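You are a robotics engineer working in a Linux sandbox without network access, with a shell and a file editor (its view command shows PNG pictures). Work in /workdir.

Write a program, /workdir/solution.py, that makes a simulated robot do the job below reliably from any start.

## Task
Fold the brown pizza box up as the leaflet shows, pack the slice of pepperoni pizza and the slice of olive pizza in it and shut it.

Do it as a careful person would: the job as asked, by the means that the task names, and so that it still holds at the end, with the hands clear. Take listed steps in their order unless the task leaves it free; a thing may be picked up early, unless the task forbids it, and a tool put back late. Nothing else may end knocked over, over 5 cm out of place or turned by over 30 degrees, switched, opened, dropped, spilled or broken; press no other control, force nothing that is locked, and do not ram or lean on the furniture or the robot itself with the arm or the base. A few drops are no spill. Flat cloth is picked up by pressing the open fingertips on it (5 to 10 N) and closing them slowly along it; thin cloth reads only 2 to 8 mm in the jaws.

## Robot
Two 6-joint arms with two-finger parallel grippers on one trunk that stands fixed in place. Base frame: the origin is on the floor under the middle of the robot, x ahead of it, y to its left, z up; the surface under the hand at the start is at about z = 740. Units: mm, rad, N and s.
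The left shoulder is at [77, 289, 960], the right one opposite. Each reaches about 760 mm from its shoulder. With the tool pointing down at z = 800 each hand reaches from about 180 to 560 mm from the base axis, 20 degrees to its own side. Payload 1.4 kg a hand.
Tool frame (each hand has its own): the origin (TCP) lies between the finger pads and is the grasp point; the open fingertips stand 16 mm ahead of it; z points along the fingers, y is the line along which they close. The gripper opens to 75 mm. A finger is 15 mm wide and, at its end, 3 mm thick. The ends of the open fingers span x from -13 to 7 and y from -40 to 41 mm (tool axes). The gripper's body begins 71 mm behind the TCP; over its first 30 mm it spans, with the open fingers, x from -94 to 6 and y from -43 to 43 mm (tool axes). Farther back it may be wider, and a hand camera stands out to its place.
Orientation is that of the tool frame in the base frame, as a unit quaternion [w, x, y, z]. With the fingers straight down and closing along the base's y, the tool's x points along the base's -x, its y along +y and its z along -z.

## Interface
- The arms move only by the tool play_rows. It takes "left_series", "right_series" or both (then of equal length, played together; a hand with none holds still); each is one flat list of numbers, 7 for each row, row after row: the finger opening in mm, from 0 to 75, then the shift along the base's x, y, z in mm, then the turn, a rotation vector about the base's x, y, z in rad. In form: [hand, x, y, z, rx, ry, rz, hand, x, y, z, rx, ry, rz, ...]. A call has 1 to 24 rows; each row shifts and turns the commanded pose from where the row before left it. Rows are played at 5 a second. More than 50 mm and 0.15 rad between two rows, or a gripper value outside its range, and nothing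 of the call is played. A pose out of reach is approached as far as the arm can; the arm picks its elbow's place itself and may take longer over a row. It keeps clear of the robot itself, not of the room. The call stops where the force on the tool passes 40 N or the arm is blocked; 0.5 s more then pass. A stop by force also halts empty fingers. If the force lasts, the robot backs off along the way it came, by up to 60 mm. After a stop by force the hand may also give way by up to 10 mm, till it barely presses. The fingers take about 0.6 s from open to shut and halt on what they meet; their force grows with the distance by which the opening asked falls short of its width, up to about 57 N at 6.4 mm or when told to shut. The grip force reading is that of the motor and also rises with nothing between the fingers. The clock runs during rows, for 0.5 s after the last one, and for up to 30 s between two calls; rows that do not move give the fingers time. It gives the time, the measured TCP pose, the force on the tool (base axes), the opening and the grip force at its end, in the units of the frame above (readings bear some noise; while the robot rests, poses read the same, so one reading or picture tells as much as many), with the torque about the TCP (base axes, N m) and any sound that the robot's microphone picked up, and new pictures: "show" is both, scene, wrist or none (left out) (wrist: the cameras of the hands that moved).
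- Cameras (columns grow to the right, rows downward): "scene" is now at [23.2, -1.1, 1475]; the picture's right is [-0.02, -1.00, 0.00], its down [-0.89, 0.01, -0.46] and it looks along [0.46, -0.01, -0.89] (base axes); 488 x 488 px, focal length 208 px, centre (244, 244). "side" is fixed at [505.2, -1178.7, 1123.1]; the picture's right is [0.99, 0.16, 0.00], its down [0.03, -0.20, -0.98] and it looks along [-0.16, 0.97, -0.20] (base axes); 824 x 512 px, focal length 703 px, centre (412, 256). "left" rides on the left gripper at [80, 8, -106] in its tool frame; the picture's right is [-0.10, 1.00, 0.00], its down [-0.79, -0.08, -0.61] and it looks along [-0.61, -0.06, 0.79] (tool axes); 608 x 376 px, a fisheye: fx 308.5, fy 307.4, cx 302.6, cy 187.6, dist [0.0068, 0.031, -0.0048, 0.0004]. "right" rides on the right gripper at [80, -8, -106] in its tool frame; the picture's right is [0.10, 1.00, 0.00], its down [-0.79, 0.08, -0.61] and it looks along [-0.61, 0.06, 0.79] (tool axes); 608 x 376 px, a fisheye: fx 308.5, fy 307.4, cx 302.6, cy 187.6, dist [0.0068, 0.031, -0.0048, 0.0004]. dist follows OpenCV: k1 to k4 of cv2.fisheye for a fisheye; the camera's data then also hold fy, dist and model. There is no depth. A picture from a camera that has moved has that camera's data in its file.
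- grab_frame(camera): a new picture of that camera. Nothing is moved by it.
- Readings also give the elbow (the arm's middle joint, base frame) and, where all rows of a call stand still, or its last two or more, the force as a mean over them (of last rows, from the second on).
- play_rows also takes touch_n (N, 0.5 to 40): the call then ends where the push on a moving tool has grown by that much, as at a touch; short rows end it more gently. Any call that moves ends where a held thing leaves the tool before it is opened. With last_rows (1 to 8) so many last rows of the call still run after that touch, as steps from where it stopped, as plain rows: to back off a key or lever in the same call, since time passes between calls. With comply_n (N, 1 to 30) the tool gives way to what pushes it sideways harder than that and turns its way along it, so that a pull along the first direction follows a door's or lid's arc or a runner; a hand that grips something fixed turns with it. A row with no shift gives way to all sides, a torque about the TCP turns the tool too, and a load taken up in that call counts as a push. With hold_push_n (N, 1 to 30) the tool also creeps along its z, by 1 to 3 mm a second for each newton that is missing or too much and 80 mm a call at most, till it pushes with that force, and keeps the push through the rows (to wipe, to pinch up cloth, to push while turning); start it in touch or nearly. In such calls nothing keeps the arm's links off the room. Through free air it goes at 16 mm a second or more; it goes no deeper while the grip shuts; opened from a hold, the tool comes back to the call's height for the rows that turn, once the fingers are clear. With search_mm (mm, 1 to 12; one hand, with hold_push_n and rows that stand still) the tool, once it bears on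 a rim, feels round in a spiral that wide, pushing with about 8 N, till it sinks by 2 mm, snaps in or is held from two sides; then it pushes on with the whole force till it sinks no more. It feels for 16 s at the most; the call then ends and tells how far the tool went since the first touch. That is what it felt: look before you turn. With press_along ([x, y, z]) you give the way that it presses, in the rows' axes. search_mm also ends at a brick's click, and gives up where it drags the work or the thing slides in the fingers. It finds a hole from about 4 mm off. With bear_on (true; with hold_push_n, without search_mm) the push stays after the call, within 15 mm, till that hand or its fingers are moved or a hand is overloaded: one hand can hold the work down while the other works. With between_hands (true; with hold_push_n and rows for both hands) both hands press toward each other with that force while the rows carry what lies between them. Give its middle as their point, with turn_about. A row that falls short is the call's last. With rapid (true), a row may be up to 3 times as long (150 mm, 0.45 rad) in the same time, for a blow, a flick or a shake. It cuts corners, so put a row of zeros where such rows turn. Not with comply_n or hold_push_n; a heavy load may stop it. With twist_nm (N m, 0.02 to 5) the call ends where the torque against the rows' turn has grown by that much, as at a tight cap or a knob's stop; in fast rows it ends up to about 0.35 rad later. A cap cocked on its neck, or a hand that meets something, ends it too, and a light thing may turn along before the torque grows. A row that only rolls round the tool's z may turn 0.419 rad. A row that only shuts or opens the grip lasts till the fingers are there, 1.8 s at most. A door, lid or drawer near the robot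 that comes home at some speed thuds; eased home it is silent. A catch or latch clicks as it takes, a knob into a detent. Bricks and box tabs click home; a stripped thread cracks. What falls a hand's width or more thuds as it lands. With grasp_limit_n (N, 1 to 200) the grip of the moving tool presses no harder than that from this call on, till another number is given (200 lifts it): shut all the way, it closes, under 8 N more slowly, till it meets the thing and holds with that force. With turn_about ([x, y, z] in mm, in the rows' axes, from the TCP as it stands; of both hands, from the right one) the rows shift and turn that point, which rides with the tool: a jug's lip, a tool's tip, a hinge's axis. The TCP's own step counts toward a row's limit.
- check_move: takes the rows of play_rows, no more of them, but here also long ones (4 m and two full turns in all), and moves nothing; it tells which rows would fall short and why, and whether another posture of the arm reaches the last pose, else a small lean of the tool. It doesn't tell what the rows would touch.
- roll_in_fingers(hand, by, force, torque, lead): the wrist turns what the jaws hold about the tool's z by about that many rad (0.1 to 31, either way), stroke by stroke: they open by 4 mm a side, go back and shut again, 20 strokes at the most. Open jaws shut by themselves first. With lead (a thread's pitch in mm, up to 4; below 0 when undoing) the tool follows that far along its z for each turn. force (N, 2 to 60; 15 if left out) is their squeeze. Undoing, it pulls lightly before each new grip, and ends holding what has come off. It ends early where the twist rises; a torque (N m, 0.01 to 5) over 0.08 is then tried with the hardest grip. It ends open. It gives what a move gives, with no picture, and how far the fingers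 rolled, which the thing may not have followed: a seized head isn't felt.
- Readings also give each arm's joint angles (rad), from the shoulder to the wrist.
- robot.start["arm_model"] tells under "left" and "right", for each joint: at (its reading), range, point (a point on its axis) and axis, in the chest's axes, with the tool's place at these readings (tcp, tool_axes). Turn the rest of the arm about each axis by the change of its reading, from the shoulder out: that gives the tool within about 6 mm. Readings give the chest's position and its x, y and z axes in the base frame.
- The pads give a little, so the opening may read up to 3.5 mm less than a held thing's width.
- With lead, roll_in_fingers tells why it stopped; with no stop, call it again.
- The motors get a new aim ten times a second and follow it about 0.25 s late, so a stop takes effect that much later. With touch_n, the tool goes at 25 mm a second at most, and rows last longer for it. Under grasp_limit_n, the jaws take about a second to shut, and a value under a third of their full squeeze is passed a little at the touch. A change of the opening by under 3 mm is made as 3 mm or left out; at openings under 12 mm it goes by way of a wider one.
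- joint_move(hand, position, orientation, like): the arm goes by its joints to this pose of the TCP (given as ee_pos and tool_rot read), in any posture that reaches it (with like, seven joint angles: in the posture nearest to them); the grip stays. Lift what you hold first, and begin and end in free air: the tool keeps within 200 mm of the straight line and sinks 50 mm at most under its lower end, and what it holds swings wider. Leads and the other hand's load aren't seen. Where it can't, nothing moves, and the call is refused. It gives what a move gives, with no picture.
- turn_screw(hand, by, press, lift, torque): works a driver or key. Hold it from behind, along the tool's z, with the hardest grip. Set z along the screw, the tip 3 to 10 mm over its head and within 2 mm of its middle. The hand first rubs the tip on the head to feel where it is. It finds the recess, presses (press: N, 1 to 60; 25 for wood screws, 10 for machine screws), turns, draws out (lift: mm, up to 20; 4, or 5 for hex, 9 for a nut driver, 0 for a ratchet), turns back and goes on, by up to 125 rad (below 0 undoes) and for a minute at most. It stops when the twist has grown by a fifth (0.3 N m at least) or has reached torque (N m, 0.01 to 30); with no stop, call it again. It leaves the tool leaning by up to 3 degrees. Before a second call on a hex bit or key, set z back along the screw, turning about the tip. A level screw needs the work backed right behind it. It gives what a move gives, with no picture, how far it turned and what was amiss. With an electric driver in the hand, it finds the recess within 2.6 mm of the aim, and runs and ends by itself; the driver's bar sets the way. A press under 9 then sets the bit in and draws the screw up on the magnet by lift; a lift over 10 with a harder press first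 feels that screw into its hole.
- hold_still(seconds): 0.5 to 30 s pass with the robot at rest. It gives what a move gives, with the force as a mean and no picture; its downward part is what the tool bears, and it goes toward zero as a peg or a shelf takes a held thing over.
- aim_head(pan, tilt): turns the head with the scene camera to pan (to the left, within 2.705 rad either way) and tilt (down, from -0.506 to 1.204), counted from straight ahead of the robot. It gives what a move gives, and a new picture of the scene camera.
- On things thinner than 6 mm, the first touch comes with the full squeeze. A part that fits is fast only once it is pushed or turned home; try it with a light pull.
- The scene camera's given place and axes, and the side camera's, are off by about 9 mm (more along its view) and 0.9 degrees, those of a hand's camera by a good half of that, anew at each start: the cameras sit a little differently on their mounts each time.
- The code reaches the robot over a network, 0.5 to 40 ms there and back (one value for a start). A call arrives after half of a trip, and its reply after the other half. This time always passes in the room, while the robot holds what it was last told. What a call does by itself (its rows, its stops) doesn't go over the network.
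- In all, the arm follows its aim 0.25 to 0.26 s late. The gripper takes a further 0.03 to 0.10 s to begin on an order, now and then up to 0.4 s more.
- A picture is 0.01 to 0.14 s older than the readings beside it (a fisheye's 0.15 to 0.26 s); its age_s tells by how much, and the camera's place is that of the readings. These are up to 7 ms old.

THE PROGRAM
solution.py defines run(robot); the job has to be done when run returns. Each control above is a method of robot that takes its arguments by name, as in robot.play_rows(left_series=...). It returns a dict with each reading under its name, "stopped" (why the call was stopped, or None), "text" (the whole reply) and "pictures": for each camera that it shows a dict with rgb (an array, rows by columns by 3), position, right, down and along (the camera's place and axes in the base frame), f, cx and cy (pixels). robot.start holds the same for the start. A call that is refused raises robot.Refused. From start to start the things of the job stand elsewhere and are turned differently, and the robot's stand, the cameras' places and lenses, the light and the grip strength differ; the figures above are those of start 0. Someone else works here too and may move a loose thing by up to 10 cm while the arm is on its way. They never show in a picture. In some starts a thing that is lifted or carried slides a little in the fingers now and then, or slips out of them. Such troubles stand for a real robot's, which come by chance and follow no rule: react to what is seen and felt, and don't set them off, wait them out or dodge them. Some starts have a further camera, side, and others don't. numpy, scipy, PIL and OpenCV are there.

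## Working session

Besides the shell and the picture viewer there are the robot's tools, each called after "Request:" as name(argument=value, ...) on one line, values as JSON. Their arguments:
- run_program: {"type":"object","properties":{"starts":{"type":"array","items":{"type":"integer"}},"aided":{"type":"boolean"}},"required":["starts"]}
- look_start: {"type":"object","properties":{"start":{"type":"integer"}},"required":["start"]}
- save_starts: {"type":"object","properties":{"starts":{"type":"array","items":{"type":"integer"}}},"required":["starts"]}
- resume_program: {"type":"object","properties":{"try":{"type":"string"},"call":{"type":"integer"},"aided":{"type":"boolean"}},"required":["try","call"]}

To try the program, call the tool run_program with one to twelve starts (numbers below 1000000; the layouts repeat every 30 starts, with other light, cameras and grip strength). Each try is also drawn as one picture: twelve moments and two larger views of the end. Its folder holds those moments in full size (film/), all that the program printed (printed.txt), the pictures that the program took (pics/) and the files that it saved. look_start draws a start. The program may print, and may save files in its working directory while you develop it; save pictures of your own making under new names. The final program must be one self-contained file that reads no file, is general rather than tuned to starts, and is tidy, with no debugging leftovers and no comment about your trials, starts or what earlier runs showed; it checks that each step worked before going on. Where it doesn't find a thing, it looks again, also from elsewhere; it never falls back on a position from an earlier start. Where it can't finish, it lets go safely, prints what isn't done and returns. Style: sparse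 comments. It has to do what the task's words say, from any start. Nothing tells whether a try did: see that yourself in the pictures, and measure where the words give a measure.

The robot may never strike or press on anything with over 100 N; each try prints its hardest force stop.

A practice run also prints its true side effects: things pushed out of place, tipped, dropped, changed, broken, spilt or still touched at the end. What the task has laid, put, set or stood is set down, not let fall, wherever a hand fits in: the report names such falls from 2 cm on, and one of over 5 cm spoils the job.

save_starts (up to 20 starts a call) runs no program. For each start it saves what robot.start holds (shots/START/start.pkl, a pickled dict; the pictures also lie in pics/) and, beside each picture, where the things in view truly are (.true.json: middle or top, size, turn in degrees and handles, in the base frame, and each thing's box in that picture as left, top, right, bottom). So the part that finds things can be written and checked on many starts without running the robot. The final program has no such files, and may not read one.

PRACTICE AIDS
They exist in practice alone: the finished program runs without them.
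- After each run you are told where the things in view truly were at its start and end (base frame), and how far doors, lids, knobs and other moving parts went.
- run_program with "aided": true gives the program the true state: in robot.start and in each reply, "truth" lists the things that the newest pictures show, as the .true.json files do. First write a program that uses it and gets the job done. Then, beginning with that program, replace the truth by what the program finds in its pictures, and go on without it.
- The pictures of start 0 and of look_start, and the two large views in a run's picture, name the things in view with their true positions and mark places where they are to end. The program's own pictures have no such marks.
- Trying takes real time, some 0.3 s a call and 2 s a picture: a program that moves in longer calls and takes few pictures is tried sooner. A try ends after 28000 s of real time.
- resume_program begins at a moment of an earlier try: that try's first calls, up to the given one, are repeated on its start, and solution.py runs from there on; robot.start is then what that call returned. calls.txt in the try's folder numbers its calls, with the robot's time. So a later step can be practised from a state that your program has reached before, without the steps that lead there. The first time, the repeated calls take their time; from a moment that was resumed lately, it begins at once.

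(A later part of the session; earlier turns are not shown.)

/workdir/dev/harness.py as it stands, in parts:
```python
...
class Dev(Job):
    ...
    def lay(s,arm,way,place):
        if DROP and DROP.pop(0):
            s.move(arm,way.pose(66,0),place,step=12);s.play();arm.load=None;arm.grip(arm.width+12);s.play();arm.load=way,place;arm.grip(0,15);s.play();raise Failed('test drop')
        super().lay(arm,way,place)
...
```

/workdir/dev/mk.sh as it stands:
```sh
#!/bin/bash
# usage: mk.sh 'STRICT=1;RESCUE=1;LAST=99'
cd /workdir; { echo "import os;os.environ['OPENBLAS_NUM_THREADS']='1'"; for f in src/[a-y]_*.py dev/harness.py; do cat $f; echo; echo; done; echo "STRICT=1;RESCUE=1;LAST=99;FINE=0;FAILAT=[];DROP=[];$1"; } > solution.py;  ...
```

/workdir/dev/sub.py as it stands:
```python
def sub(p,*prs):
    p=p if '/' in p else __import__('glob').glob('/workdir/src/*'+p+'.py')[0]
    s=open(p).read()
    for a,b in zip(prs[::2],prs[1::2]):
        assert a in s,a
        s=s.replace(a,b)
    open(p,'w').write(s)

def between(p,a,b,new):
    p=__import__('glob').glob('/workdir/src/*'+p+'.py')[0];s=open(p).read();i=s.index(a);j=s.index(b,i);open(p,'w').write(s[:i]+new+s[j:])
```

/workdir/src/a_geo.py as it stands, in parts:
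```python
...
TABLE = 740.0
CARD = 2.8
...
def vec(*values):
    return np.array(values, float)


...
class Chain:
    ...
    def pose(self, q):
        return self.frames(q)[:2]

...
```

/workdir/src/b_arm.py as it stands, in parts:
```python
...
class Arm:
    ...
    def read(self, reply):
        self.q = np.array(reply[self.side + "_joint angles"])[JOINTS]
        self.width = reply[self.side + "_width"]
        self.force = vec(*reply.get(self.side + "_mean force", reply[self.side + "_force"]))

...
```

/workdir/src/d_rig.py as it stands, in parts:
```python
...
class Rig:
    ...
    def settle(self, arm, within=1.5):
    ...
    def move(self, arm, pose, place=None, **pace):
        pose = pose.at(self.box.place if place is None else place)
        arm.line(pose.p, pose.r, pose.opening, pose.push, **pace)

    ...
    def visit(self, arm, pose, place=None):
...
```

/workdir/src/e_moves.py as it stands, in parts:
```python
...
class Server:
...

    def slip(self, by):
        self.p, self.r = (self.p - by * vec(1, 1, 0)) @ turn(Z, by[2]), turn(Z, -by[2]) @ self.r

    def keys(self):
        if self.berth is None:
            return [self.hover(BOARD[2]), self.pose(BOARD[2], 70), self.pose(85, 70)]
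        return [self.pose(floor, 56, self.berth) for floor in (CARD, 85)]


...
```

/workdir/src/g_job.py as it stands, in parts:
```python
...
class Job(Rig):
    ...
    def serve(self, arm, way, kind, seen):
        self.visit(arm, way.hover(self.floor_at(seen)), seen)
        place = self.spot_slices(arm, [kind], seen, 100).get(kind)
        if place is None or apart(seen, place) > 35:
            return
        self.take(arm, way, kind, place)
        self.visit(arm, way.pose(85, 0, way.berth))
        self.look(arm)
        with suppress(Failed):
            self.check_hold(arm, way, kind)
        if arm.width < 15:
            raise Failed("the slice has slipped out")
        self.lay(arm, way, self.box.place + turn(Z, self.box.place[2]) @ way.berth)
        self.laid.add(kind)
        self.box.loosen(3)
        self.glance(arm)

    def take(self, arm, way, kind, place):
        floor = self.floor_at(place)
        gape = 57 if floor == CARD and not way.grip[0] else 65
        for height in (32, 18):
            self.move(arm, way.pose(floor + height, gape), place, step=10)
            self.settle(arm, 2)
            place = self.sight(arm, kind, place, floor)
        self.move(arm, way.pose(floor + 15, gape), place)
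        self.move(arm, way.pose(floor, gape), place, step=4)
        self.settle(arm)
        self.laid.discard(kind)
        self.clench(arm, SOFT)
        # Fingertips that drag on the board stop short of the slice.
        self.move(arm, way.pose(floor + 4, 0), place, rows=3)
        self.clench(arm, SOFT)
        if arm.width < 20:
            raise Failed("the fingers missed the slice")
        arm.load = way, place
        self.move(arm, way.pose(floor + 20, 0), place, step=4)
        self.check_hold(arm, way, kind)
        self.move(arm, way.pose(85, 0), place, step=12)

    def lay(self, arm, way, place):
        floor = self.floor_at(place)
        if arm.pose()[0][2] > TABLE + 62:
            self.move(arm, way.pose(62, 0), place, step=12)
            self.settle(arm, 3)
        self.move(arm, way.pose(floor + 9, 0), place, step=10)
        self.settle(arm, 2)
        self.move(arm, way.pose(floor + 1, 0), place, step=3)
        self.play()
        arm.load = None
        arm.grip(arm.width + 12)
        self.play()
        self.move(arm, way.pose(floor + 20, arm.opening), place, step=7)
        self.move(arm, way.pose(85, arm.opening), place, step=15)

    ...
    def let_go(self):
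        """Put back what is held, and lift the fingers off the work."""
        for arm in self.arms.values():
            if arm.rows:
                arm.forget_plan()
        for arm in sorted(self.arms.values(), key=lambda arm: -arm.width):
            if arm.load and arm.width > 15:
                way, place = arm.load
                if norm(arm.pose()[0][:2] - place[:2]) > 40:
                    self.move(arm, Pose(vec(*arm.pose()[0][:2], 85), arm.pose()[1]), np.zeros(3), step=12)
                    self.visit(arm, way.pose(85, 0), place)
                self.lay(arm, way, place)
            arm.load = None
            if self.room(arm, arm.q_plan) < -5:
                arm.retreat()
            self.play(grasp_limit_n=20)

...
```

Request:
resume_program(try="069_start66", call=662, aided=true)

```text
start 66: the program ran to its end; ended at 1918 s after 222 calls; force stops 0; side effects: slice of pepperoni pizza was let fall 4 cm into its place; picture: runs/080_start66/film.png
truly, at the start (base frame, mm): brown pizza box middle [370.0, 223.0, 741.0], turned 8.0 degrees; slice of pepperoni pizza middle [453.0, -179.0, 761.0], turned -95.0 degrees; brown pizza box inside top [370.0, 224.0, 743.0], turned 8.0 degrees; slice of olive pizza middle [442.0, -72.0, 761.0], turned 87.0 degrees; brown pizza box front wall middle [385.0, 108.0, 741.0], turned to -0.0 degrees (shut 90.0, open 0.0); brown pizza box wall top middle [389.0, 81.0, 741.0], turned to -0.0 degrees (shut 90.0, open 0.0); brown pizza box left side middle [260.0, 208.0, 741.0], turned to 0.0 degrees (shut 90.0, open 0.0); brown pizza box left front ear middle [276.0, 92.0, 741.0], turned to -0.0 degrees (shut 90.0, open 0.0); brown pizza box inner wall middle [392.0, 54.0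, 741.0], turned to 0.0 degrees (shut 90.0, open 0.0); brown pizza box right side middle [480.0, 237.0, 741.0], turned to 0.0 degrees (shut 90.0, open 0.0); brown pizza box right front ear middle [495.0, 121.0, 741.0], turned to -0.0 degrees (shut 90.0, open 0.0); brown pizza box back wall middle [355.0, 337.0, 741.0], turned to -0.0 degrees (shut 90.0, open 0.0); brown pizza box left back ear middle [245.0, 322.0, 741.0], turned to 0.0 degrees (shut 90.0, open 0.0); brown pizza box right back ear middle [464.0, 351.0, 741.0], turned to 0.0 degrees (shut 90.0, open 0.0); brown pizza box lid middle [340.0, 447.0, 741.0], turned to 0.0 degrees (shut 90.0, open 0.0); brown pizza box left lid wing middle [240.0, 437.0, 741.0], turned to 0.0 degrees (shut 90.0, open 0.0)
truly, at the end (base frame, mm): brown pizza box middle [353.0, 111.0, 741.0], turned 3.0 degrees; slice of pepperoni pizza middle [381.0, 124.0, 752.0], turned 34.0 degrees; brown pizza box inside top [352.0, 113.0, 743.0], turned 3.0 degrees; slice of olive pizza middle [320.0, 97.0, 752.0], turned -146.0 degrees; brown pizza box left back ear middle [289.0, 197.0, 766.0], turned to 89.5 degrees (shut 90.0, open 0.0); brown pizza box back wall middle [348.0, 204.0, 766.0], turned to 87.5 degrees (shut 90.0, open 0.0); brown pizza box right back ear middle [408.0, 202.0, 766.0], turned to 89.5 degrees (shut 90.0, open 0.0); brown pizza box lid middle [352.0, 118.0, 786.0], turned to 94.7 degrees (shut 90.0, open 0.0); brown pizza box left lid wing middle [271.0, 112.0, 767.0], turned to 92.2 degrees (shut 90.0, open 0.0); brown pizza box left side middle [266.0, 107.0, 766.0], turned to 89.6 degrees (shut 90.0, open 0.0)
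truly, parts that move: brown pizza box front wall turns from 90 (shut) to 0 (open) degrees: -0 at the start, -0 to 89.7 on the way, 89.4 at the end; brown pizza box wall top turns from 90 (shut) to 0 (open) degrees: -0 at the start, -0 to 90.3 on the way, 90.2 at the end; brown pizza box left side turns from 90 (shut) to 0 (open) degrees: 0 at the start, 0 to 89.6 on the way, 89.6 at the end; brown pizza box left front ear turns from 90 (shut) to 0 (open) degrees: -0 at the start, -0 to 89.9 on the way, 89.6 at the end; brown pizza box inner wall turns from 90 (shut) to 0 (open) degrees: 0 at the start, 0 to 88.9 on the way, 88.9 at the end; brown pizza box right side turns from 90 (shut) to 0 (open) degrees: 0 at the start, 0 to 90.3 on the way, 89.6 at the end; brown pizza box right front ear turns from 90 (shut) to 0 (open) degrees: -0 at the start, -0 to 89.6 on the way, 89.6 at the end; brown pizza box back wall turns from 90 (shut) to 0 (open) degrees: -0 at the start, -0 to 90.5 on the way, 87.5 at the end
```

```bash
cd /workdir && grep -v "^ *[0-9]* \(park\|pinch\|carry\|sight\|spot_sl\|inspect\|find_sl\|travel\|lower_l\|tuck_f\|take\|lay\)" runs/080*/log.txt | sed 's/ 741 .*//; s/  */ /g' | uniq -w 12 | cut -c1-110| head -70
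```

```text
RESUMED /workdir/runs/069_start66/ck14.key
STEP 14 call 662 1587s cpu0 pack the slices
 S665 pepperoni [ 438.7 -180.7 -95.9] 0.91 [ 0.7 -4.7 -1.2]
 S665 olive [425.7 -72.5 86.7] 0.89 [-0.8 -3.4 -0.6]
 L670 l ok0.52 e[ 8.3 0.4 -0.1] BAD
 677 clench:1190 l[ 86. -33. 10.] lag[ 0.8 -1.5 4.4] w2.5 g26.6 F[ 2. -1. -0.] | 457 206 742 7.0 0
 L682 l ok0.46 e[ 2.2 -3.5 -0.3] 
 plan [379.3 145. 12. ] r:Servergri[0. 8. 4.],ber[-36. -6. 4.],cos-6.0 2s
 S686 olive [428.4 -72.5 87.1] 0.87 [ 1.9 -3.4 -0.2]
 G692 olive 0.92 sq0.99 floor 12 moved [ 1. 0.8 -1. ] err [ 1.1 -2.3 -1.1] 12.0 0
 G698 olive 0.91 sq0.99 floor 12 moved [0.6 0.6 0.3] err [ 0.5 -1.7 -0.8] 12.0 0
 701 clench:1190 r[ -8. -218. 14.] lag[ 0.8 -0.2 1.8] w38.2 g5.8 F[-0. -0. 1.] | 394 146
 702 clench:1190 r[ -8. -218. 14.] lag[ 0.8 -0.2 1.8] w38.2 g6.5 F[-0. 0. 1.] | 394 146
 703 clench:1190 r[ -9. -219. 21.] lag[ 0.9 0.3 -1.8] w38.2 g6.4 F[ 0. -0. -2.] | 394 146
 704 check_hold:2381 r[ -9. -219. 33.] lag[1.8 0.6 2.1] w38.2 g6.2 F[-1. -0. -2.] | 394 146
 G706 olive 0.89 sq0.88 floor 31 moved [ 1.2 -1. -0.7] err [ 1.9 -1.5 -0.1] 31.0 1
 707 serve:2395 r[ -11. -220. 88.] lag[1.4 1.2 0.7] w38.2 g5.9 F[-0. -0. -1.] | 394 146
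 709 serve:2396 r[-32. -16. 88.] lag[4. 0.7 2.2] w38.2 g6.5 F[-1. -1. -1.] | 394 146
 L710 r ok0.67 e[ 0.3 -2.3 0. ] 
 G712 olive 0.82 sq0.88 floor 86 moved [ 0.1 -0.1 0. ] err [-4. 1.8 -0. ] 85.0 1
 723 serve:2404 r[-30. -17. 91.] lag[ 0.5 1.9 -2.4] w50.4 g0.1 F[-0. 0. -1.] | 394 146
 L724 r ok0.70 e[-1.1 -1.5 -0.2] 
 S729 pepperoni [ 349.4 124.4 -137.7] 0.57 [-88.6 300.5 -43. ]
 S729 olive [ 349.7 124.5 -138.5] 0.82 [ 3.3 -4.9 -1.8]
 L731 l ok0.44 e[-0.3 -1.8 -0.3] 
 S735 pepperoni [ 438.9 -179.6 -95.3] 0.91 [ 0.9 -3.5 -0.6]
 L740 l ok0.48 e[ 0.2 -1.9 -0.2] 
 747 clench:1190 l[ 83. -31. 11.] lag[ 3.7 -3.6 2.2] w2.2 g40.6 F[ 2. -1. -1.] | 390 146 742 11.0 0
 L752 l ok0.52 e[-3.9 -5.1 0.6] s+=90-8 
 plan [331.1 106.2 4.1] r:Servergri[180. 8. -4.],ber[36. 6. 1.],cos-6.0 2s
 S756 pepperoni [ 439.9 -180.8 -94.9] 0.93 [ 1.8 -4.8 -0.2]
 G762 pepperoni 0.94 sq0.99 floor 12 moved [-1.6 -1.2 1. ] err [ 0.7 -2.9 0.4] 12.0 0
 G768 pepperoni 0.93 sq0.99 floor 12 moved [-0.5 0.6 -0.7] err [ 1.3 -2.4 -0.2] 12.0 0
 773 clench:1190 r[ 95. -292. 14.] lag[-1.9 -0.5 1.1] w46.1 g3.6 F[-1. -0. 0.] | 352 109
 774 clench:1190 r[ 95. -292. 14.] lag[-1.9 -0.5 1.1] w46.1 g3.8 F[-0. -0. 0.] | 352 109
 775 clench:1190 r[ 90. -294. 17.] lag[3.6 1. 2.6] w46.1 g3.1 F[-0. -0. -1.] | 352 109
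 776 check_hold:2381 r[ 90. -293. 33.] lag[3.6 0.2 2.2] w46.1 g3.8 F[-0. -0. -2.] | 352 109
 G778 pepperoni 0.93 sq0.88 floor 31 moved [-0.2 -1.7 1.1] err [ 2. -1.6 -0.1] 31.0 1
 779 serve:2395 r[ 95. -296. 87.] lag[0.7 2.1 1.6] w46.1 g3.5 F[-0. 0. -2.] | 352 109
 782 serve:2396 r[31. 12. 88.] lag[ 3.9 -0.3 2.5] w46.1 g3.7 F[-2. -3. -1.] | 352 109
 L783 r ok0.68 e[-2.8 -0. 0.4] s+=90-6 
 G785 pepperoni 0.92 sq0.88 floor 86 moved [-0.1 0.1 -1.1] err [-1. 2.7 -1.6] 84.0 0
! 788 FAILED test drop pack:2368 serve:2401 lay:2716
 L793 l ok0.53 e[-1.8 -5.2 0.6] s+=90-6 
 S796 pepperoni [368.6 112.6 35. ] 0.89 [ 2.1 -3.9 -0.3]
 S796 olive [ 304.8 91.7 -147. ] 0.79 [ 1.3 -5.5 -1.3]
 L798 l ok0.48 e[-1.2 -5.2 0.5] s+=90-6 
 plan [333.9 106.1 4. ] l:Servergri[0. 0. 0.],ber[30. 12. 1.],cos-8.0 0s
 S802 pepperoni [369.3 110.6 34.8] 0.89 [ 2.9 -6. -0.5]
 G806 pepperoni 0.91 sq0.99 floor 3 moved [-1.2 -0.2 0. ] err [ 2.1 -6.8 -0.6] 3.0 0
 G812 pepperoni 0.89 sq0.99 floor 3 moved [-0. -0.6 -0.5] err [ 2.4 -7.3 -1.1] 3.0 0
 817 clench:1190 l[27. 10. 4.] lag[3. 0.7 0.1] w38.9 g4.9 F[-1. 0. 5.] | 353 109
 818 clench:1190 l[27. 10. 4.] lag[3. 0.7 0.1] w38.5 g5.4 F[-1. 0. 5.] | 353 109
 819 clench:1190 l[27. 11. 6.] lag[ 3. -0.4 2.8] w38.5 g5.1 F[ 1. -0. -1.] | 353 109
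 820 check_hold:2381 l[29. 10. 23.] lag[0.8 0.7 1.4] w38.5 g4.5 F[ 0. 1. -2.] | 353 109
 G822 pepperoni 0.90 sq0.88 floor 23 moved [-0.1 0.2 0.7] err [ 1.4 -6. -0.6] 20.0 0
 823 serve:2395 l[31. 8. 85.] lag[-1.4 2.1 1.9] w38.5 g5.1 F[ 1. 0. -2.] | 353 109
 825 serve:2396 l[24. 17. 82.] lag[-1.8 3.1 4.2] w38.5 g4.6 F[ 1. -2. -1.] | 353 109
 L826 l ok0.61 e[-1.5 -5. 0.7] s+=89-5 
 G828 pepperoni 0.90 sq0.88 floor 82 moved [ 0.1 -0.4 -0.1] err [ 1.7 -3.9 -0.8] 80.0 1
 834 serve:2404 l[23. 24. 85.] lag[ 1.7 -2.4 1.2] w50.4 g0.0 F[ 0. -0. -1.] | 353 109
 L835 l ok0.54 e[-1.7 -4.8 0.7] back=21+14 s+=89-6 BAD
 S838 pepperoni [367.8 120.8 35.3] 0.89 [ 3.4 -4.7 -0.1]
 S838 olive [ 307.5 90.8 -145.7] 0.84 [ 3. -6.4 -1. ]
 L840 l ok0.43 e[ 0.3 -4.2 0.4] back=21+13 s+=89-5 BAD
 841 run:2778 l[-17. 27. 160.] lag[ 0.9 1.2 -0.1] w74.5 g0.2 F[ 0. -0. -1.] | 353 109
STEP 15 call 841 1839s cpu19 shut the lid
 plan [335.9 107.4 3.9] l:Lowereroff20.0,fli0.0,pit0.0,cos1.0 r:Tuckeroff-20.0,fli0.0,pit0.0,cos2.0 0s
 L846 r ok0.51 e[-0.4 -3.2 0.2] back=21-0 w-=93+5 
 L859 r ok0.83 e[ 0.1 -0.3 -0.3] lid=60-1 flap=60-1 w+=91+24 w-=93+5 BAD
```

```bash
cd /workdir && awk '$1+0>=703 && $1+0<=722' runs/080_start66/calls.txt | cut -c1-60; echo; awk '$1+0>=811 && $1+0<=823' runs/078_start66/calls.txt | cut -c1-50; sed -n 45,80p src/c_find.py
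```

```text
703 1650.0 s play_rows
704 1651.6 s play_rows
705 1652.5 s play_rows
706 1652.6 s grab_frame
707 1654.3 s play_rows
708 1659.3 s play_rows
709 1660.2 s play_rows
710 1660.3 s grab_frame
711 1661.4 s play_rows
712 1661.4 s grab_frame
713 1662.7 s play_rows
714 1664.0 s play_rows
715 1665.0 s play_rows
716 1665.9 s play_rows
717 1667.5 s play_rows
718 1668.4 s play_rows
719 1669.4 s play_rows
720 1670.3 s play_rows
721 1671.3 s play_rows
722 1672.6 s play_rows

811 1834.5 s play_rows
812 1836.1 s play_rows
813 1837.0 s play_rows
814 1837.1 s grab_frame
815 1838.7 s play_rows
816 1842.9 s play_rows
817 1843.8 s play_rows
818 1843.9 s grab_frame
819 1845.0 s play_rows
820 1845.0 s grab_frame
821 1846.3 s play_rows
822 1849.6 s play_rows
823 1850.3 s joint_move
def contrast(view, image, inner, outer):
    """A score of places: how much more the image holds at the inner points than at the outer."""
    def mean(places, points):
        return view.pick(image, placed(places, points)).mean(-1)

    return lambda places: (mean(places, inner) - mean(places, outer)) / 2


def find_box(view, folds):
    shadow = np.zeros((200, 200), "u1")
    for name, (p, r) in panel_frames(None, folds).items():
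        corners = p + PANELS[name][3] @ r.T
        cv2.fillPoly(shadow, [np.int32(np.round(corners[:, :2] / 5 + 100))], 1)
    depth = cv2.blur(shadow.astype("f4"), (11, 11))
    inner, outer = (np.c_[np.argwhere(band)[::13, ::-1] * 5.0 - 500, np.zeros(-(-band.sum() // 13))]
                    for band in ((shadow > 0) & (depth < 0.99), (shadow == 0) & (depth > 0.01)))
    seeds = grid(np.arange(175, 700, 30), np.arange(-500, 550, 30), rad(np.arange(-180, 180, 10)))
    return best_place(contrast(view, view.brown, inner, outer), seeds, vec(12, 12, 0.07))


def find_board(view, frames, known=None):
    brown = view.brown.copy()
    for name, (p, r) in frames.items():
        view.paint(brown, p + PANELS[name][3] @ r.T, 0)
    spots = grid(np.arange(-77, 78, 14), np.arange(-127.5, 128, 15), BOARD[2:])
    depth = (BOARD - np.abs(spots))[:, :2].min(1)
    score = contrast(view, brown, spots[(depth > 0) & (depth < 25)], spots[depth < 0])
    seeds = grid(np.arange(175, 800, 25), np.arange(-550, 550, 25), rad(np.arange(0, 180, 18)))
    return best_place(score, seeds, vec(10, 10, 0.12), known)


def find_leaflet(views, known=None):
    """The middle of the foot of the white sheet that leans beyond the work."""
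    rim = np.array([[t, side, 0, side] for t in np.linspace(0.05, 0.9, 7) for side in (-1, 1)]
                   + [[0, t, -1, 0] for t in np.linspace(-0.95, 0.95, 16)]
                   + [[1, t, 1, 0] for t in np.linspace(-0.9, 0.9, 6)])
```

```bash
cd /workdir && export OMP_NUM_THREADS=1 && python3 - <<'E'
exec(open('dev/sub.py').read())
sub('job','''        self.visit(arm, way.pose(85, 0, way.berth))
''','''        self.visit(arm, way.entering(80))
''','''        self.lay(arm, way, self.box.place + turn''','''        self.move(arm, way.entering(40), step=12)
        self.move(arm, way.pose(37, 0, way.berth), step=5)
        self.settle(arm, 3.5)
        self.lay(arm, way, self.box.place + turn''','''        if arm.pose()[0][2] > TABLE + 62:
            self.move(arm, way.pose(62, 0), place, step=12)
            self.settle(arm, 3)
''','','''                    self.visit(arm, way.pose(85, 0), place)
''','''                    self.visit(arm, way.pose(80, 0), place)
                    self.settle(arm, 3)
''','self.move(arm, way.pose(85, 0), place, step=12)','self.move(arm, way.pose(80, 0), place, step=12)')
sub('moves','''        return [self.pose(floor, 56, self.berth) for floor in (CARD, 85)]''','''        return [self.pose(CARD, 56, self.berth), self.pose(85, 56, self.berth), self.entering(80)]''',
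'''    def slip(self, by):''','''    def entering(self, height):
        """Nearer to the middle of the box, clear of its walls."""
        return self.pose(height, 0, self.berth * vec(0.6, 0.6, 1))

    def slip(self, by):''')
E
dev/mk.sh 'STRICT=0;RESCUE=0'; (python3 dev/dry.py 0 1 2 3 4 5 6 7 8 9 10 11 12 13 14 > /tmp/d0.txt & python3 dev/dry.py 15 16 17 18 19 20 21 22 23 24 25 26 27 28 29 > /tmp/d1.txt; wait); cat /tmp/d0.txt /tmp/d1.txt | sed 's/, / /g'
```

```text
0 ok 553 4565 [1 3 4 6 7 11 13 14 'r0/0/-4' 14 'r180/-8/4' 15] 41
1 ok 500 4214 [2 3 6 14 'r180/0/4' 14 'r0/8/-4'] 24
2 ok 519 4458 [1 3 4 5 6 11 'r180/16/4' 'rake' 'r0/24/-4'] 32
3 ok 553 4673 [1 2 3 4 6 7 10 11 13 'l0/0/0' 14 'r180/8/4'] 41
4 ok 524 4474 [2 3 5 6 7 14 'r0/0/-4' 14 'r180/-8/4'] 35
5 ok 495 4200 [1 2 3 5 'r0/24/4' 14 'r180/0/4'] 29
6 ok 544 4589 [1 2 3 4 6 7 11 14 'r0/8/4' 14 'r180/8/-4'] 36
7 ok 530 4497 [1 2 3 4 14 'r0/-8/-4' 14 'r180/-8/4' 15] 40
8 ok 542 4451 [1 1 2 3 4 6 7 14 'r0/0/-4' 14 'r180/16/-4' 15] 41
9 ok 559 4546 [1 2 3 4 6 7 11 13 14 'r0/0/-4' 14 'r180/16/-4' 15] 52
10 ok 509 4389 [1 4 5 6 14 'r0/8/4' 14 'r180/16/-4'] 31
11 ok 528 4394 [2 3 4 6 7 14 'r0/-8/-4' 14 'r180/16/-4' 15] 45
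12 ok 550 4577 [1 1 2 3 6 7 10 11 14 'r0/-8/-4' 14 'r0/-8/0'] 33
13 ok 519 4286 [3 4 6 7 11 14 'r0/0/-4' 14 'r180/16/-4'] 34
14 ok 525 4313 [1 2 3 6 7 10 11 'l0/0/0' 14 'r180/8/4'] 30
15 ok 569 4642 [1 2 3 4 6 7 10 11 13 14 'r0/0/-4' 14 'r0/-8/0'] 37
16 ok 542 4554 [2 3 4 6 13 14 'r0/-8/0' 'rake' 14 'r180/-8/0' 15] 35
17 ok 576 4639 [1 2 3 4 6 7 10 11 13 14 'r0/0/-4' 14 'r180/-8/4' 15] 37
18 ok 536 4555 [1 1 2 3 4 6 11 13 'r0/16/4' 'rake' 14 'r0/-8/4'] 31
19 ok 567 4665 [1 2 3 4 6 7 10 11 13 14 'r0/8/4' 14 'r180/24/0' 15] 42
20 ok 526 4302 [2 3 4 6 7 11 14 'r0/16/-4' 14 'r180/8/4'] 36
21 ok 549 4622 [1 2 4 5 6 7 10 14 'r0/0/-4' 14 'r180/16/-4' 15] 34
22 ok 479 4086 [1 3 4 6 'r0/0/0' 'r180/8/-8'] 30
23 ok 536 4506 [1 2 3 4 6 7 14 'r0/0/-4' 14 'r0/-8/0'] 34
24 ok 534 4452 [1 2 3 4 6 7 14 'r0/8/0' 14 'r180/8/-4'] 33
25 ok 518 4323 [2 3 4 6 7 11 'r0/8/4' 14 'r180/16/4'] 37
26 ok 512 4379 [1 5 6 7 14 'r0/0/-4' 14 'r180/16/-4'] 28
27 ok 502 4291 [1 3 4 6 'r0/8/4' 'rake' 14 'r0/0/-4'] 35
28 ok 530 4416 [2 3 6 7 11 13 14 'r0/8/4' 14 'r0/0/-4'] 32
29 ok 492 4126 [3 6 7 14 'r0/8/4' 14 'r180/8/-4'] 27
```

Request:
run_program(starts=[91,97,99,100,101,102,103,104,106,107,108,109], aided=true)

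```text
start 91: the program ran to its end; ended at 1472 s after 721 calls; force stops 0; side effects: none; picture: runs/081_start91/film.png
truly, at the start (base frame, mm): brown pizza box middle [390.0, 182.0, 741.0], turned 36.0 degrees; slice of pepperoni pizza middle [536.0, -94.0, 761.0], turned 62.0 degrees; brown pizza box inside top [389.0, 183.0, 743.0], turned 36.0 degrees; slice of olive pizza middle [505.0, -196.0, 761.0], turned -116.0 degrees; brown pizza box left side middle [300.0, 117.0, 741.0], turned to 0.0 degrees (shut 90.0, open 0.0); brown pizza box left back ear middle [233.0, 211.0, 741.0], turned to 0.0 degrees (shut 90.0, open 0.0); brown pizza box back wall middle [322.0, 276.0, 741.0], turned to -0.0 degrees (shut 90.0, open 0.0); brown pizza box left front ear middle [368.0, 22.0, 741.0], turned to -0.0 degrees (shut 90.0, open 0.0); brown pizza box front wall middle [457.0, 88.0, 741.0], turned to -0.0 degrees (shut 90.0, open 0.0); brown pizza box wall top middle [473.0, 65.0, 741.0], turned to -0.0 degrees (shut 90.0, open 0.0); brown pizza box right side middle [480.0, 246.0, 741.0], turned to 0.0 degrees (shut 90.0, open 0.0); brown pizza box left lid wing middle [174.0, 309.0, 741.0], turned to 0.0 degrees (shut 90.0, open 0.0); brown pizza box inner wall middle [489.0, 43.0, 741.0], turned to -0.0 degrees (shut 90.0, open 0.0); brown pizza box right back ear middle [412.0, 340.0, 741.0], turned to 0.0 degrees (shut 90.0, open 0.0); brown pizza box lid middle [258.0, 366.0, 741.0], turned to -0.0 degrees (shut 90.0, open 0.0); brown pizza box right front ear middle [548.0, 151.0, 741.0], turned to -0.0 degrees (shut 90.0, open 0.0)
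truly, at the end (base frame, mm): brown pizza box middle [348.0, 93.0, 741.0], turned 10.0 degrees; slice of pepperoni pizza middle [381.0, 111.0, 752.0], turned 41.0 degrees; brown pizza box inside top [348.0, 95.0, 743.0], turned 10.0 degrees; slice of olive pizza middle [350.0, 56.0, 752.0], turned 72.0 degrees; brown pizza box back wall middle [332.0, 184.0, 766.0], turned to 87.5 degrees (shut 90.0, open 0.0); brown pizza box left back ear middle [274.0, 170.0, 766.0], turned to 89.4 degrees (shut 90.0, open 0.0); brown pizza box right back ear middle [391.0, 191.0, 766.0], turned to 89.4 degrees (shut 90.0, open 0.0); brown pizza box lid middle [347.0, 100.0, 787.0], turned to 94.4 degrees (shut 90.0, open 0.0)
truly, parts that move: brown pizza box left side turns from 90 (shut) to 0 (open) degrees: 0 at the start, 0 to 136.9 on the way, 89.5 at the end; brown pizza box left back ear turns from 90 (shut) to 0 (open) degrees: 0 at the start, -4.5 to 172 on the way, 89.4 at the end; brown pizza box back wall turns from 90 (shut) to 0 (open) degrees: -0 at the start, -0.4 to 90.5 on the way, 87.5 at the end; brown pizza box left front ear turns from 90 (shut) to 0 (open) degrees: -0 at the start, -4.5 to 172 on the way, 89.6 at the end; brown pizza box front wall turns from 90 (shut) to 0 (open) degrees: -0 at the start, -0.7 to 91.1 on the way, 89.4 at the end; brown pizza box wall top turns from 90 (shut) to 0 (open) degrees: -0 at the start, -0.3 to 98.6 on the way, 90.2 at the end; brown pizza box right side turns from 90 (shut) to 0 (open) degrees: 0 at the start, 0 to 139.6 on the way, 89.9 at the end; brown pizza box left lid wing turns from 90 (shut) to 0 (open) degrees: 0 at the start, 0 to 172 on the way, 93 at the end

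start 97: the program ran to its end; ended at 1587 s after 709 calls; force stops 0; side effects: none; picture: runs/081_start97/film.png
truly, at the start (base frame, mm): brown pizza box middle [349.0, 91.0, 741.0], turned -29.0 degrees; slice of pepperoni pizza middle [314.0, -228.0, 761.0], turned 155.0 degrees; brown pizza box inside top [350.0, 92.0, 743.0], turned -29.0 degrees; slice of olive pizza middle [417.0, -255.0, 761.0], turned -23.0 degrees; brown pizza box left side middle [252.0, 144.0, 741.0], turned to 0.0 degrees (shut 90.0, open 0.0); brown pizza box back wall middle [405.0, 192.0, 741.0], turned to -0.0 degrees (shut 90.0, open 0.0); brown pizza box left back ear middle [308.0, 245.0, 741.0], turned to 0.0 degrees (shut 90.0, open 0.0); brown pizza box front wall middle [293.0, -11.0, 741.0], turned to -0.0 degrees (shut 90.0, open 0.0); brown pizza box left front ear middle [195.0, 41.0, 741.0], turned to -0.0 degrees (shut 90.0, open 0.0); brown pizza box wall top middle [280.0, -35.0, 741.0], turned to -0.0 degrees (shut 90.0, open 0.0); brown pizza box right side middle [446.0, 37.0, 741.0], turned to 0.0 degrees (shut 90.0, open 0.0); brown pizza box inner wall middle [267.0, -58.0, 741.0], turned to 0.0 degrees (shut 90.0, open 0.0); wooden serving board middle [365.0, -241.0, 746.0], turned -105.0 degrees; brown pizza box right front ear middle [389.0, -65.0, 741.0], turned to -0.0 degrees (shut 90.0, open 0.0); brown pizza box right back ear middle [501.0, 138.0, 741.0], turned to 0.0 degrees (shut 90.0, open 0.0); brown pizza box lid middle [458.0, 289.0, 741.0], turned to 0.0 degrees (shut 90.0, open 0.0)
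truly, at the end (base frame, mm): brown pizza box middle [376.0, 120.0, 741.0], turned -5.0 degrees; slice of pepperoni pizza middle [406.0, 105.0, 752.0], turned 176.0 degrees; brown pizza box inside top [376.0, 122.0, 743.0], turned -5.0 degrees; slice of olive pizza middle [355.0, 130.0, 752.0], turned -4.0 degrees; brown pizza box left back ear middle [324.0, 213.0, 766.0], turned to 89.4 degrees (shut 90.0, open 0.0); wooden serving board middle [365.0, -241.0, 746.0], turned -105.0 degrees; brown pizza box back wall middle [384.0, 213.0, 766.0], turned to 87.5 degrees (shut 90.0, open 0.0); brown pizza box right back ear middle [443.0, 204.0, 765.0], turned to 89.4 degrees (shut 90.0, open 0.0); brown pizza box left lid wing middle [296.0, 131.0, 767.0], turned to 92.7 degrees (shut 90.0, open 0.0); brown pizza box left side middle [290.0, 127.0, 766.0], turned to 89.6 degrees (shut 90.0, open 0.0); brown pizza box lid middle [377.0, 127.0, 786.0], turned to 94.7 degrees (shut 90.0, open 0.0)
truly, parts that move: brown pizza box left side turns from 90 (shut) to 0 (open) degrees: 0 at the start, 0 to 135.4 on the way, 89.6 at the end; brown pizza box back wall turns from 90 (shut) to 0 (open) degrees: -0 at the start, -0.3 to 90.5 on the way, 87.5 at the end; brown pizza box left back ear turns from 90 (shut) to 0 (open) degrees: 0 at the start, -1.8 to 172 on the way, 89.4 at the end; brown pizza box front wall turns from 90 (shut) to 0 (open) degrees: -0 at the start, -0 to 91.2 on the way, 89.4 at the end; brown pizza box left front ear turns from 90 (shut) to 0 (open) degrees: -0 at the start, -1.8 to 172 on the way, 89.6 at the end; brown pizza box wall top turns from 90 (shut) to 0 (open) degrees: -0 at the start, -0.3 to 98.6 on the way, 90.8 at the end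; brown pizza box right side turns from 90 (shut) to 0 (open) degrees: 0 at the start, 0 to 137.3 on the way, 90.4 at the end; brown pizza box inner wall turns from 90 (shut) to 0 (open) degrees: 0 at the start, 0 to 100.5 on the way, 88.3 at the end

start 99: the program ran to its end; ended at 1751 s after 796 calls; force stops 0; side effects: pizza olive broken; pizza pepperoni was dropped, not set down; slice of pepperoni pizza was let fall 7 cm into its place; picture: runs/081_start99/film.png
truly, at the start (base frame, mm): brown pizza box middle [314.0, 79.0, 741.0], turned 11.0 degrees; slice of pepperoni pizza middle [350.0, -206.0, 761.0], turned 20.0 degrees; brown pizza box inside top [314.0, 81.0, 743.0], turned 11.0 degrees; slice of olive pizza middle [258.0, -261.0, 761.0], turned -158.0 degrees; brown pizza box left side middle [205.0, 58.0, 741.0], turned to 0.0 degrees (shut 90.0, open 0.0); wooden serving board middle [304.0, -234.0, 746.0], turned 120.0 degrees; brown pizza box front wall middle [336.0, -35.0, 741.0], turned to -0.0 degrees (shut 90.0, open 0.0); brown pizza box left front ear middle [228.0, -57.0, 741.0], turned to -0.0 degrees (shut 90.0, open 0.0); brown pizza box back wall middle [292.0, 193.0, 741.0], turned to -0.0 degrees (shut 90.0, open 0.0); brown pizza box wall top middle [341.0, -62.0, 741.0], turned to -0.0 degrees (shut 90.0, open 0.0); brown pizza box left back ear middle [184.0, 171.0, 741.0], turned to 0.0 degrees (shut 90.0, open 0.0); brown pizza box inner wall middle [346.0, -88.0, 741.0], turned to 0.0 degrees (shut 90.0, open 0.0); brown pizza box right side middle [423.0, 100.0, 741.0], turned to 0.0 degrees (shut 90.0, open 0.0); brown pizza box right front ear middle [445.0, -16.0, 741.0], turned to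 -0.0 degrees (shut 90.0, open 0.0); brown pizza box right back ear middle [401.0, 213.0, 741.0], turned to 0.0 degrees (shut 90.0, open 0.0); brown pizza box lid middle [271.0, 301.0, 741.0], turned to 0.0 degrees (shut 90.0, open 0.0)
truly, at the end (base frame, mm): brown pizza box middle [349.0, 128.0, 741.0], turned -9.0 degrees; slice of pepperoni pizza middle [371.0, 71.0, 752.0], turned 64.0 degrees; brown pizza box inside top [350.0, 129.0, 743.0], turned -9.0 degrees; slice of olive pizza middle [339.0, 157.0, 751.0], turned 83.0 degrees; brown pizza box left back ear middle [304.0, 224.0, 766.0], turned to 89.5 degrees (shut 90.0, open 0.0); wooden serving board middle [304.0, -234.0, 746.0], turned 120.0 degrees; brown pizza box back wall middle [364.0, 219.0, 766.0], turned to 87.5 degrees (shut 90.0, open 0.0); brown pizza box right back ear middle [422.0, 206.0, 766.0], turned to 89.4 degrees (shut 90.0, open 0.0); brown pizza box left lid wing middle [270.0, 145.0, 767.0], turned to 93.2 degrees (shut 90.0, open 0.0); brown pizza box left side middle [264.0, 141.0, 766.0], turned to 89.6 degrees (shut 90.0, open 0.0); brown pizza box lid middle [350.0, 135.0, 786.0], turned to 94.7 degrees (shut 90.0, open 0.0)
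truly, parts that move: brown pizza box left side turns from 90 (shut) to 0 (open) degrees: 0 at the start, 0 to 136.3 on the way, 89.6 at the end; brown pizza box front wall turns from 90 (shut) to 0 (open) degrees: -0 at the start, -0 to 90.8 on the way, 89.4 at the end; brown pizza box left front ear turns from 90 (shut) to 0 (open) degrees: -0 at the start, -3.4 to 171.5 on the way, 89.6 at the end; brown pizza box back wall turns from 90 (shut) to 0 (open) degrees: -0 at the start, -0.6 to 90.5 on the way, 87.5 at the end; brown pizza box wall top turns from 90 (shut) to 0 (open) degrees: -0 at the start, -0.2 to 98.1 on the way, 89.4 at the end; brown pizza box left back ear turns from 90 (shut) to 0 (open) degrees: 0 at the start, -3.4 to 172 on the way, 89.5 at the end; brown pizza box inner wall turns from 90 (shut) to 0 (open) degrees: 0 at the start, 0 to 109.8 on the way, 89.7 at the end; brown pizza box right side turns from 90 (shut) to 0 (open) degrees: 0 at the start, 0 to 140.2 on the way, 89.7 at the end

start 100: the program ran to its end; ended at 1674 s after 775 calls; force stops 0; side effects: none; picture: runs/081_start100/film.png
truly, at the start (base frame, mm): brown pizza box middle [375.0, 157.0, 741.0], turned -15.0 degrees; slice of pepperoni pizza middle [563.0, -225.0, 761.0], turned -75.0 degrees; brown pizza box inside top [375.0, 159.0, 743.0], turned -15.0 degrees; slice of olive pizza middle [517.0, -128.0, 761.0], turned 107.0 degrees; brown pizza box left side middle [268.0, 187.0, 741.0], turned to 0.0 degrees (shut 90.0, open 0.0); brown pizza box back wall middle [406.0, 269.0, 741.0], turned to -0.0 degrees (shut 90.0, open 0.0); brown pizza box front wall middle [344.0, 45.0, 741.0], turned to -0.0 degrees (shut 90.0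, open 0.0); brown pizza box right side middle [481.0, 127.0, 741.0], turned to 0.0 degrees (shut 90.0, open 0.0); brown pizza box left back ear middle [299.0, 297.0, 741.0], turned to 0.0 degrees (shut 90.0, open 0.0); brown pizza box left front ear middle [237.0, 73.0, 741.0], turned to -0.0 degrees (shut 90.0, open 0.0); brown pizza box wall top middle [336.0, 19.0, 741.0], turned to -0.0 degrees (shut 90.0, open 0.0); brown pizza box right back ear middle [512.0, 238.0, 741.0], turned to 0.0 degrees (shut 90.0, open 0.0); brown pizza box inner wall middle [329.0, -7.0, 741.0], turned to 0.0 degrees (shut 90.0, open 0.0); brown pizza box right front ear middle [450.0, 14.0, 741.0], turned to -0.0 degrees (shut 90.0, open 0.0); brown pizza box lid middle [435.0, 375.0, 741.0], turned to 0.0 degrees (shut 90.0, open 0.0); brown pizza box left lid wing middle [339.0, 405.0, 741.0], turned to 0.0 degrees (shut 90.0, open 0.0)
truly, at the end (base frame, mm): brown pizza box middle [348.0, 128.0, 741.0], turned 5.0 degrees; slice of pepperoni pizza middle [388.0, 141.0, 752.0], turned 36.0 degrees; brown pizza box inside top [348.0, 130.0, 743.0], turned 5.0 degrees; slice of olive pizza middle [349.0, 93.0, 752.0], turned 65.0 degrees; brown pizza box left back ear middle [281.0, 211.0, 766.0], turned to 89.5 degrees (shut 90.0, open 0.0); brown pizza box back wall middle [340.0, 220.0, 766.0], turned to 87.5 degrees (shut 90.0, open 0.0); brown pizza box right back ear middle [400.0, 221.0, 766.0], turned to 89.4 degrees (shut 90.0, open 0.0); brown pizza box lid middle [347.0, 135.0, 786.0], turned to 94.7 degrees (shut 90.0, open 0.0); brown pizza box left lid wing middle [267.0, 126.0, 767.0], turned to 93.2 degrees (shut 90.0, open 0.0); brown pizza box left side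 middle [262.0, 121.0, 766.0], turned to 89.6 degrees (shut 90.0, open 0.0); brown pizza box right lid wing middle [429.0, 139.0, 767.0], turned to 90.4 degrees (shut 90.0, open 0.0)
truly, parts that move: brown pizza box left side turns from 90 (shut) to 0 (open) degrees: 0 at the start, 0 to 132.6 on the way, 89.6 at the end; brown pizza box back wall turns from 90 (shut) to 0 (open) degrees: -0 at the start, -1.4 to 90.5 on the way, 87.5 at the end; brown pizza box front wall turns from 90 (shut) to 0 (open) degrees: -0 at the start, -0 to 90.8 on the way, 89.4 at the end; brown pizza box right side turns from 90 (shut) to 0 (open) degrees: 0 at the start, 0 to 137.5 on the way, 89.6 at the end; brown pizza box left back ear turns from 90 (shut) to 0 (open) degrees: 0 at the start, 0 to 172 on the way, 89.5 at the end; brown pizza box left front ear turns from 90 (shut) to 0 (open) degrees: -0 at the start, -0.1 to 164.5 on the way, 89.6 at the end; brown pizza box wall top turns from 90 (shut) to 0 (open) degrees: -0 at the start, -0.2 to 98.7 on the way, 89.7 at the end; brown pizza box right back ear turns from 90 (shut) to 0 (open) degrees: 0 at the start, -5.7 to 166.7 on the way, 89.4 at the end

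start 101: the program ran to its end; ended at 1828 s after 881 calls; force stops 5, the hardest at 45 N; side effects: none; picture: runs/081_start101/film.png
truly, at the start (base frame, mm): brown pizza box middle [357.0, 203.0, 741.0], turned -28.0 degrees; slice of pepperoni pizza middle [405.0, -140.0, 761.0], turned 128.0 degrees; brown pizza box inside top [358.0, 204.0, 743.0], turned -28.0 degrees; slice of olive pizza middle [486.0, -210.0, 761.0], turned -50.0 degrees; brown pizza box front wall middle [302.0, 101.0, 741.0], turned to -0.0 degrees (shut 90.0, open 0.0); brown pizza box left side middle [260.0, 256.0, 741.0], turned to 0.0 degrees (shut 90.0, open 0.0); brown pizza box right side middle [454.0, 150.0, 741.0], turned to 0.0 degrees (shut 90.0, open 0.0); brown pizza box wall top middle [289.0, 77.0, 741.0], turned to -0.0 degrees (shut 90.0, open 0.0); brown pizza box back wall middle [412.0, 305.0, 741.0], turned to -0.0 degrees (shut 90.0, open 0.0); brown pizza box left front ear middle [204.0, 152.0, 741.0], turned to -0.0 degrees (shut 90.0, open 0.0); brown pizza box right front ear middle [398.0, 47.0, 741.0], turned to -0.0 degrees (shut 90.0, open 0.0); brown pizza box inner wall middle [276.0, 53.0, 741.0], turned to 0.0 degrees (shut 90.0, open 0.0); brown pizza box left back ear middle [315.0, 357.0, 741.0], turned to 0.0 degrees (shut 90.0, open 0.0); brown pizza box right back ear middle [509.0, 252.0, 741.0], turned to 0.0 degrees (shut 90.0, open 0.0); brown pizza box lid middle [465.0, 402.0, 741.0], turned to 0.0 degrees (shut 90.0, open 0.0); brown pizza box left lid wing middle [378.0, 453.0, 741.0], turned to 0.0 degrees (shut 90.0, open 0.0)
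truly, at the end (base frame, mm): brown pizza box middle [329.0, 138.0, 741.0], turned -1.0 degrees; slice of pepperoni pizza middle [321.0, 105.0, 752.0], turned 59.0 degrees; brown pizza box inside top [329.0, 140.0, 743.0], turned -1.0 degrees; slice of olive pizza middle [373.0, 147.0, 752.0], turned 32.0 degrees; brown pizza box lid middle [330.0, 229.0, 862.0], turned to 55.9 degrees (shut 90.0, open 0.0); brown pizza box left lid wing middle [247.0, 212.0, 859.0], turned to 86.9 degrees (shut 90.0, open 0.0); brown pizza box lid flap middle [329.0, 187.0, 957.0], turned to 24.7 degrees (shut 90.0, open 0.0); brown pizza box left back ear middle [270.0, 227.0, 766.0], turned to 90.4 degrees (shut 90.0, open 0.0); brown pizza box back wall middle [330.0, 244.0, 761.0], turned to 53.3 degrees (shut 90.0, open 0.0); brown pizza box right lid wing middle [413.0, 209.0, 859.0], turned to 86.9 degrees (shut 90.0, open 0.0); brown pizza box right back ear middle [390.0, 225.0, 766.0], turned to 89.8 degrees (shut 90.0, open 0.0); brown pizza box left side middle [242.0, 139.0, 766.0], turned to 89.3 degrees (shut 90.0, open 0.0); brown pizza box right side middle [415.0, 136.0, 766.0], turned to 89.4 degrees (shut 90.0, open 0.0)
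truly, parts that move: brown pizza box front wall turns from 90 (shut) to 0 (open) degrees: -0 at the start, -0 to 91.3 on the way, 89.4 at the end; brown pizza box left side turns from 90 (shut) to 0 (open) degrees: 0 at the start, 0 to 135.1 on the way, 89.3 at the end; brown pizza box right side turns from 90 (shut) to 0 (open) degrees: 0 at the start, 0 to 136.9 on the way, 89.4 at the end; brown pizza box wall top turns from 90 (shut) to 0 (open) degrees: -0 at the start, -0.3 to 97.1 on the way, 90.1 at the end; brown pizza box back wall turns from 90 (shut) to 0 (open) degrees: -0 at the start, -0.8 to 90.5 on the way, 53.3 at the end; brown pizza box left front ear turns from 90 (shut) to 0 (open) degrees: -0 at the start, -1.6 to 172 on the way, 89.6 at the end; brown pizza box right front ear turns from 90 (shut) to 0 (open) degrees: -0 at the start, -4.6 to 153.7 on the way, 89.6 at the end; brown pizza box inner wall turns from 90 (shut) to 0 (open) degrees: 0 at the start, 0 to 110.5 on the way, 89.1 at the end

start 102: the program ran to its end; ended at 1977 s after 877 calls; force stops 2, the hardest at 40 N; side effects: none; picture: runs/081_start102/film.png
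truly, at the start (base frame, mm): brown pizza box middle [303.0, 166.0, 741.0], turned -33.0 degrees; slice of pepperoni pizza middle [300.0, -140.0, 761.0], turned -172.0 degrees; brown pizza box inside top [304.0, 167.0, 743.0], turned -33.0 degrees; slice of olive pizza middle [401.0, -106.0, 761.0], turned 10.0 degrees; brown pizza box back wall middle [365.0, 263.0, 741.0], turned to -0.0 degrees (shut 90.0, open 0.0); brown pizza box left back ear middle [272.0, 322.0, 741.0], turned to 0.0 degrees (shut 90.0, open 0.0); brown pizza box left side middle [210.0, 225.0, 741.0], turned to 0.0 degrees (shut 90.0, open 0.0); brown pizza box right back ear middle [458.0, 203.0, 741.0], turned to 0.0 degrees (shut 90.0, open 0.0); brown pizza box right side middle [396.0, 106.0, 741.0], turned to 0.0 degrees (shut 90.0, open 0.0); brown pizza box lid middle [425.0, 356.0, 741.0], turned to 0.0 degrees (shut 90.0, open 0.0); brown pizza box left lid wing middle [342.0, 413.0, 741.0], turned to 0.0 degrees (shut 90.0, open 0.0); brown pizza box front wall middle [240.0, 68.0, 741.0], turned to -0.0 degrees (shut 90.0, open 0.0); brown pizza box right lid wing middle [511.0, 305.0, 741.0], turned to 0.0 degrees (shut 90.0, open 0.0); brown pizza box left front ear middle [146.0, 126.0, 741.0], turned to -0.0 degrees (shut 90.0, open 0.0); brown pizza box wall top middle [226.0, 45.0, 741.0], turned to -0.0 degrees (shut 90.0, open 0.0); brown pizza box right front ear middle [333.0, 7.0, 741.0], turned to -0.0 degrees (shut 90.0, open 0.0)
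truly, at the end (base frame, mm): brown pizza box middle [319.0, 142.0, 741.0], turned 4.0 degrees; slice of pepperoni pizza middle [316.0, 115.0, 752.0], turned 64.0 degrees; brown pizza box inside top [319.0, 144.0, 743.0], turned 4.0 degrees; slice of olive pizza middle [327.0, 183.0, 752.0], turned -116.0 degrees; brown pizza box left back ear middle [253.0, 226.0, 766.0], turned to 89.4 degrees (shut 90.0, open 0.0); brown pizza box back wall middle [312.0, 234.0, 766.0], turned to 87.5 degrees (shut 90.0, open 0.0); brown pizza box right back ear middle [372.0, 234.0, 765.0], turned to 89.4 degrees (shut 90.0, open 0.0); brown pizza box lid middle [318.0, 149.0, 786.0], turned to 94.7 degrees (shut 90.0, open 0.0); brown pizza box left lid wing middle [238.0, 141.0, 767.0], turned to 93.2 degrees (shut 90.0, open 0.0); brown pizza box left side middle [232.0, 136.0, 766.0], turned to 89.6 degrees (shut 90.0, open 0.0); brown pizza box right lid wing middle [400.0, 152.0, 767.0], turned to 90.5 degrees (shut 90.0, open 0.0); brown pizza box right side middle [405.0, 148.0, 766.0], turned to 90.0 degrees (shut 90.0, open 0.0); wooden serving board middle [351.0, -123.0, 746.0], turned -72.0 degrees
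truly, parts that move: brown pizza box back wall turns from 90 (shut) to 0 (open) degrees: -0 at the start, -1 to 90.5 on the way, 87.5 at the end; brown pizza box left back ear turns from 90 (shut) to 0 (open) degrees: 0 at the start, -1.2 to 172 on the way, 89.4 at the end; brown pizza box left side turns from 90 (shut) to 0 (open) degrees: 0 at the start, 0 to 134.8 on the way, 89.6 at the end; brown pizza box right back ear turns from 90 (shut) to 0 (open) degrees: 0 at the start, -4 to 172 on the way, 89.4 at the end; brown pizza box right side turns from 90 (shut) to 0 (open) degrees: 0 at the start, 0 to 137.2 on the way, 90 at the end; brown pizza box lid turns from 90 (shut) to 0 (open) degrees: 0 at the start, -11 to 94.7 on the way, 94.7 at the end; brown pizza box left lid wing turns from 90 (shut) to 0 (open) degrees: 0 at the start, 0 to 172 on the way, 93.2 at the end; brown pizza box front wall turns from 90 (shut) to 0 (open) degrees: -0 at the start, -0 to 91.3 on the way, 89.4 at the end

start 103: the program ran to its end; ended at 1550 s after 750 calls; force stops 0; side effects: none; picture: runs/081_start103/film.png
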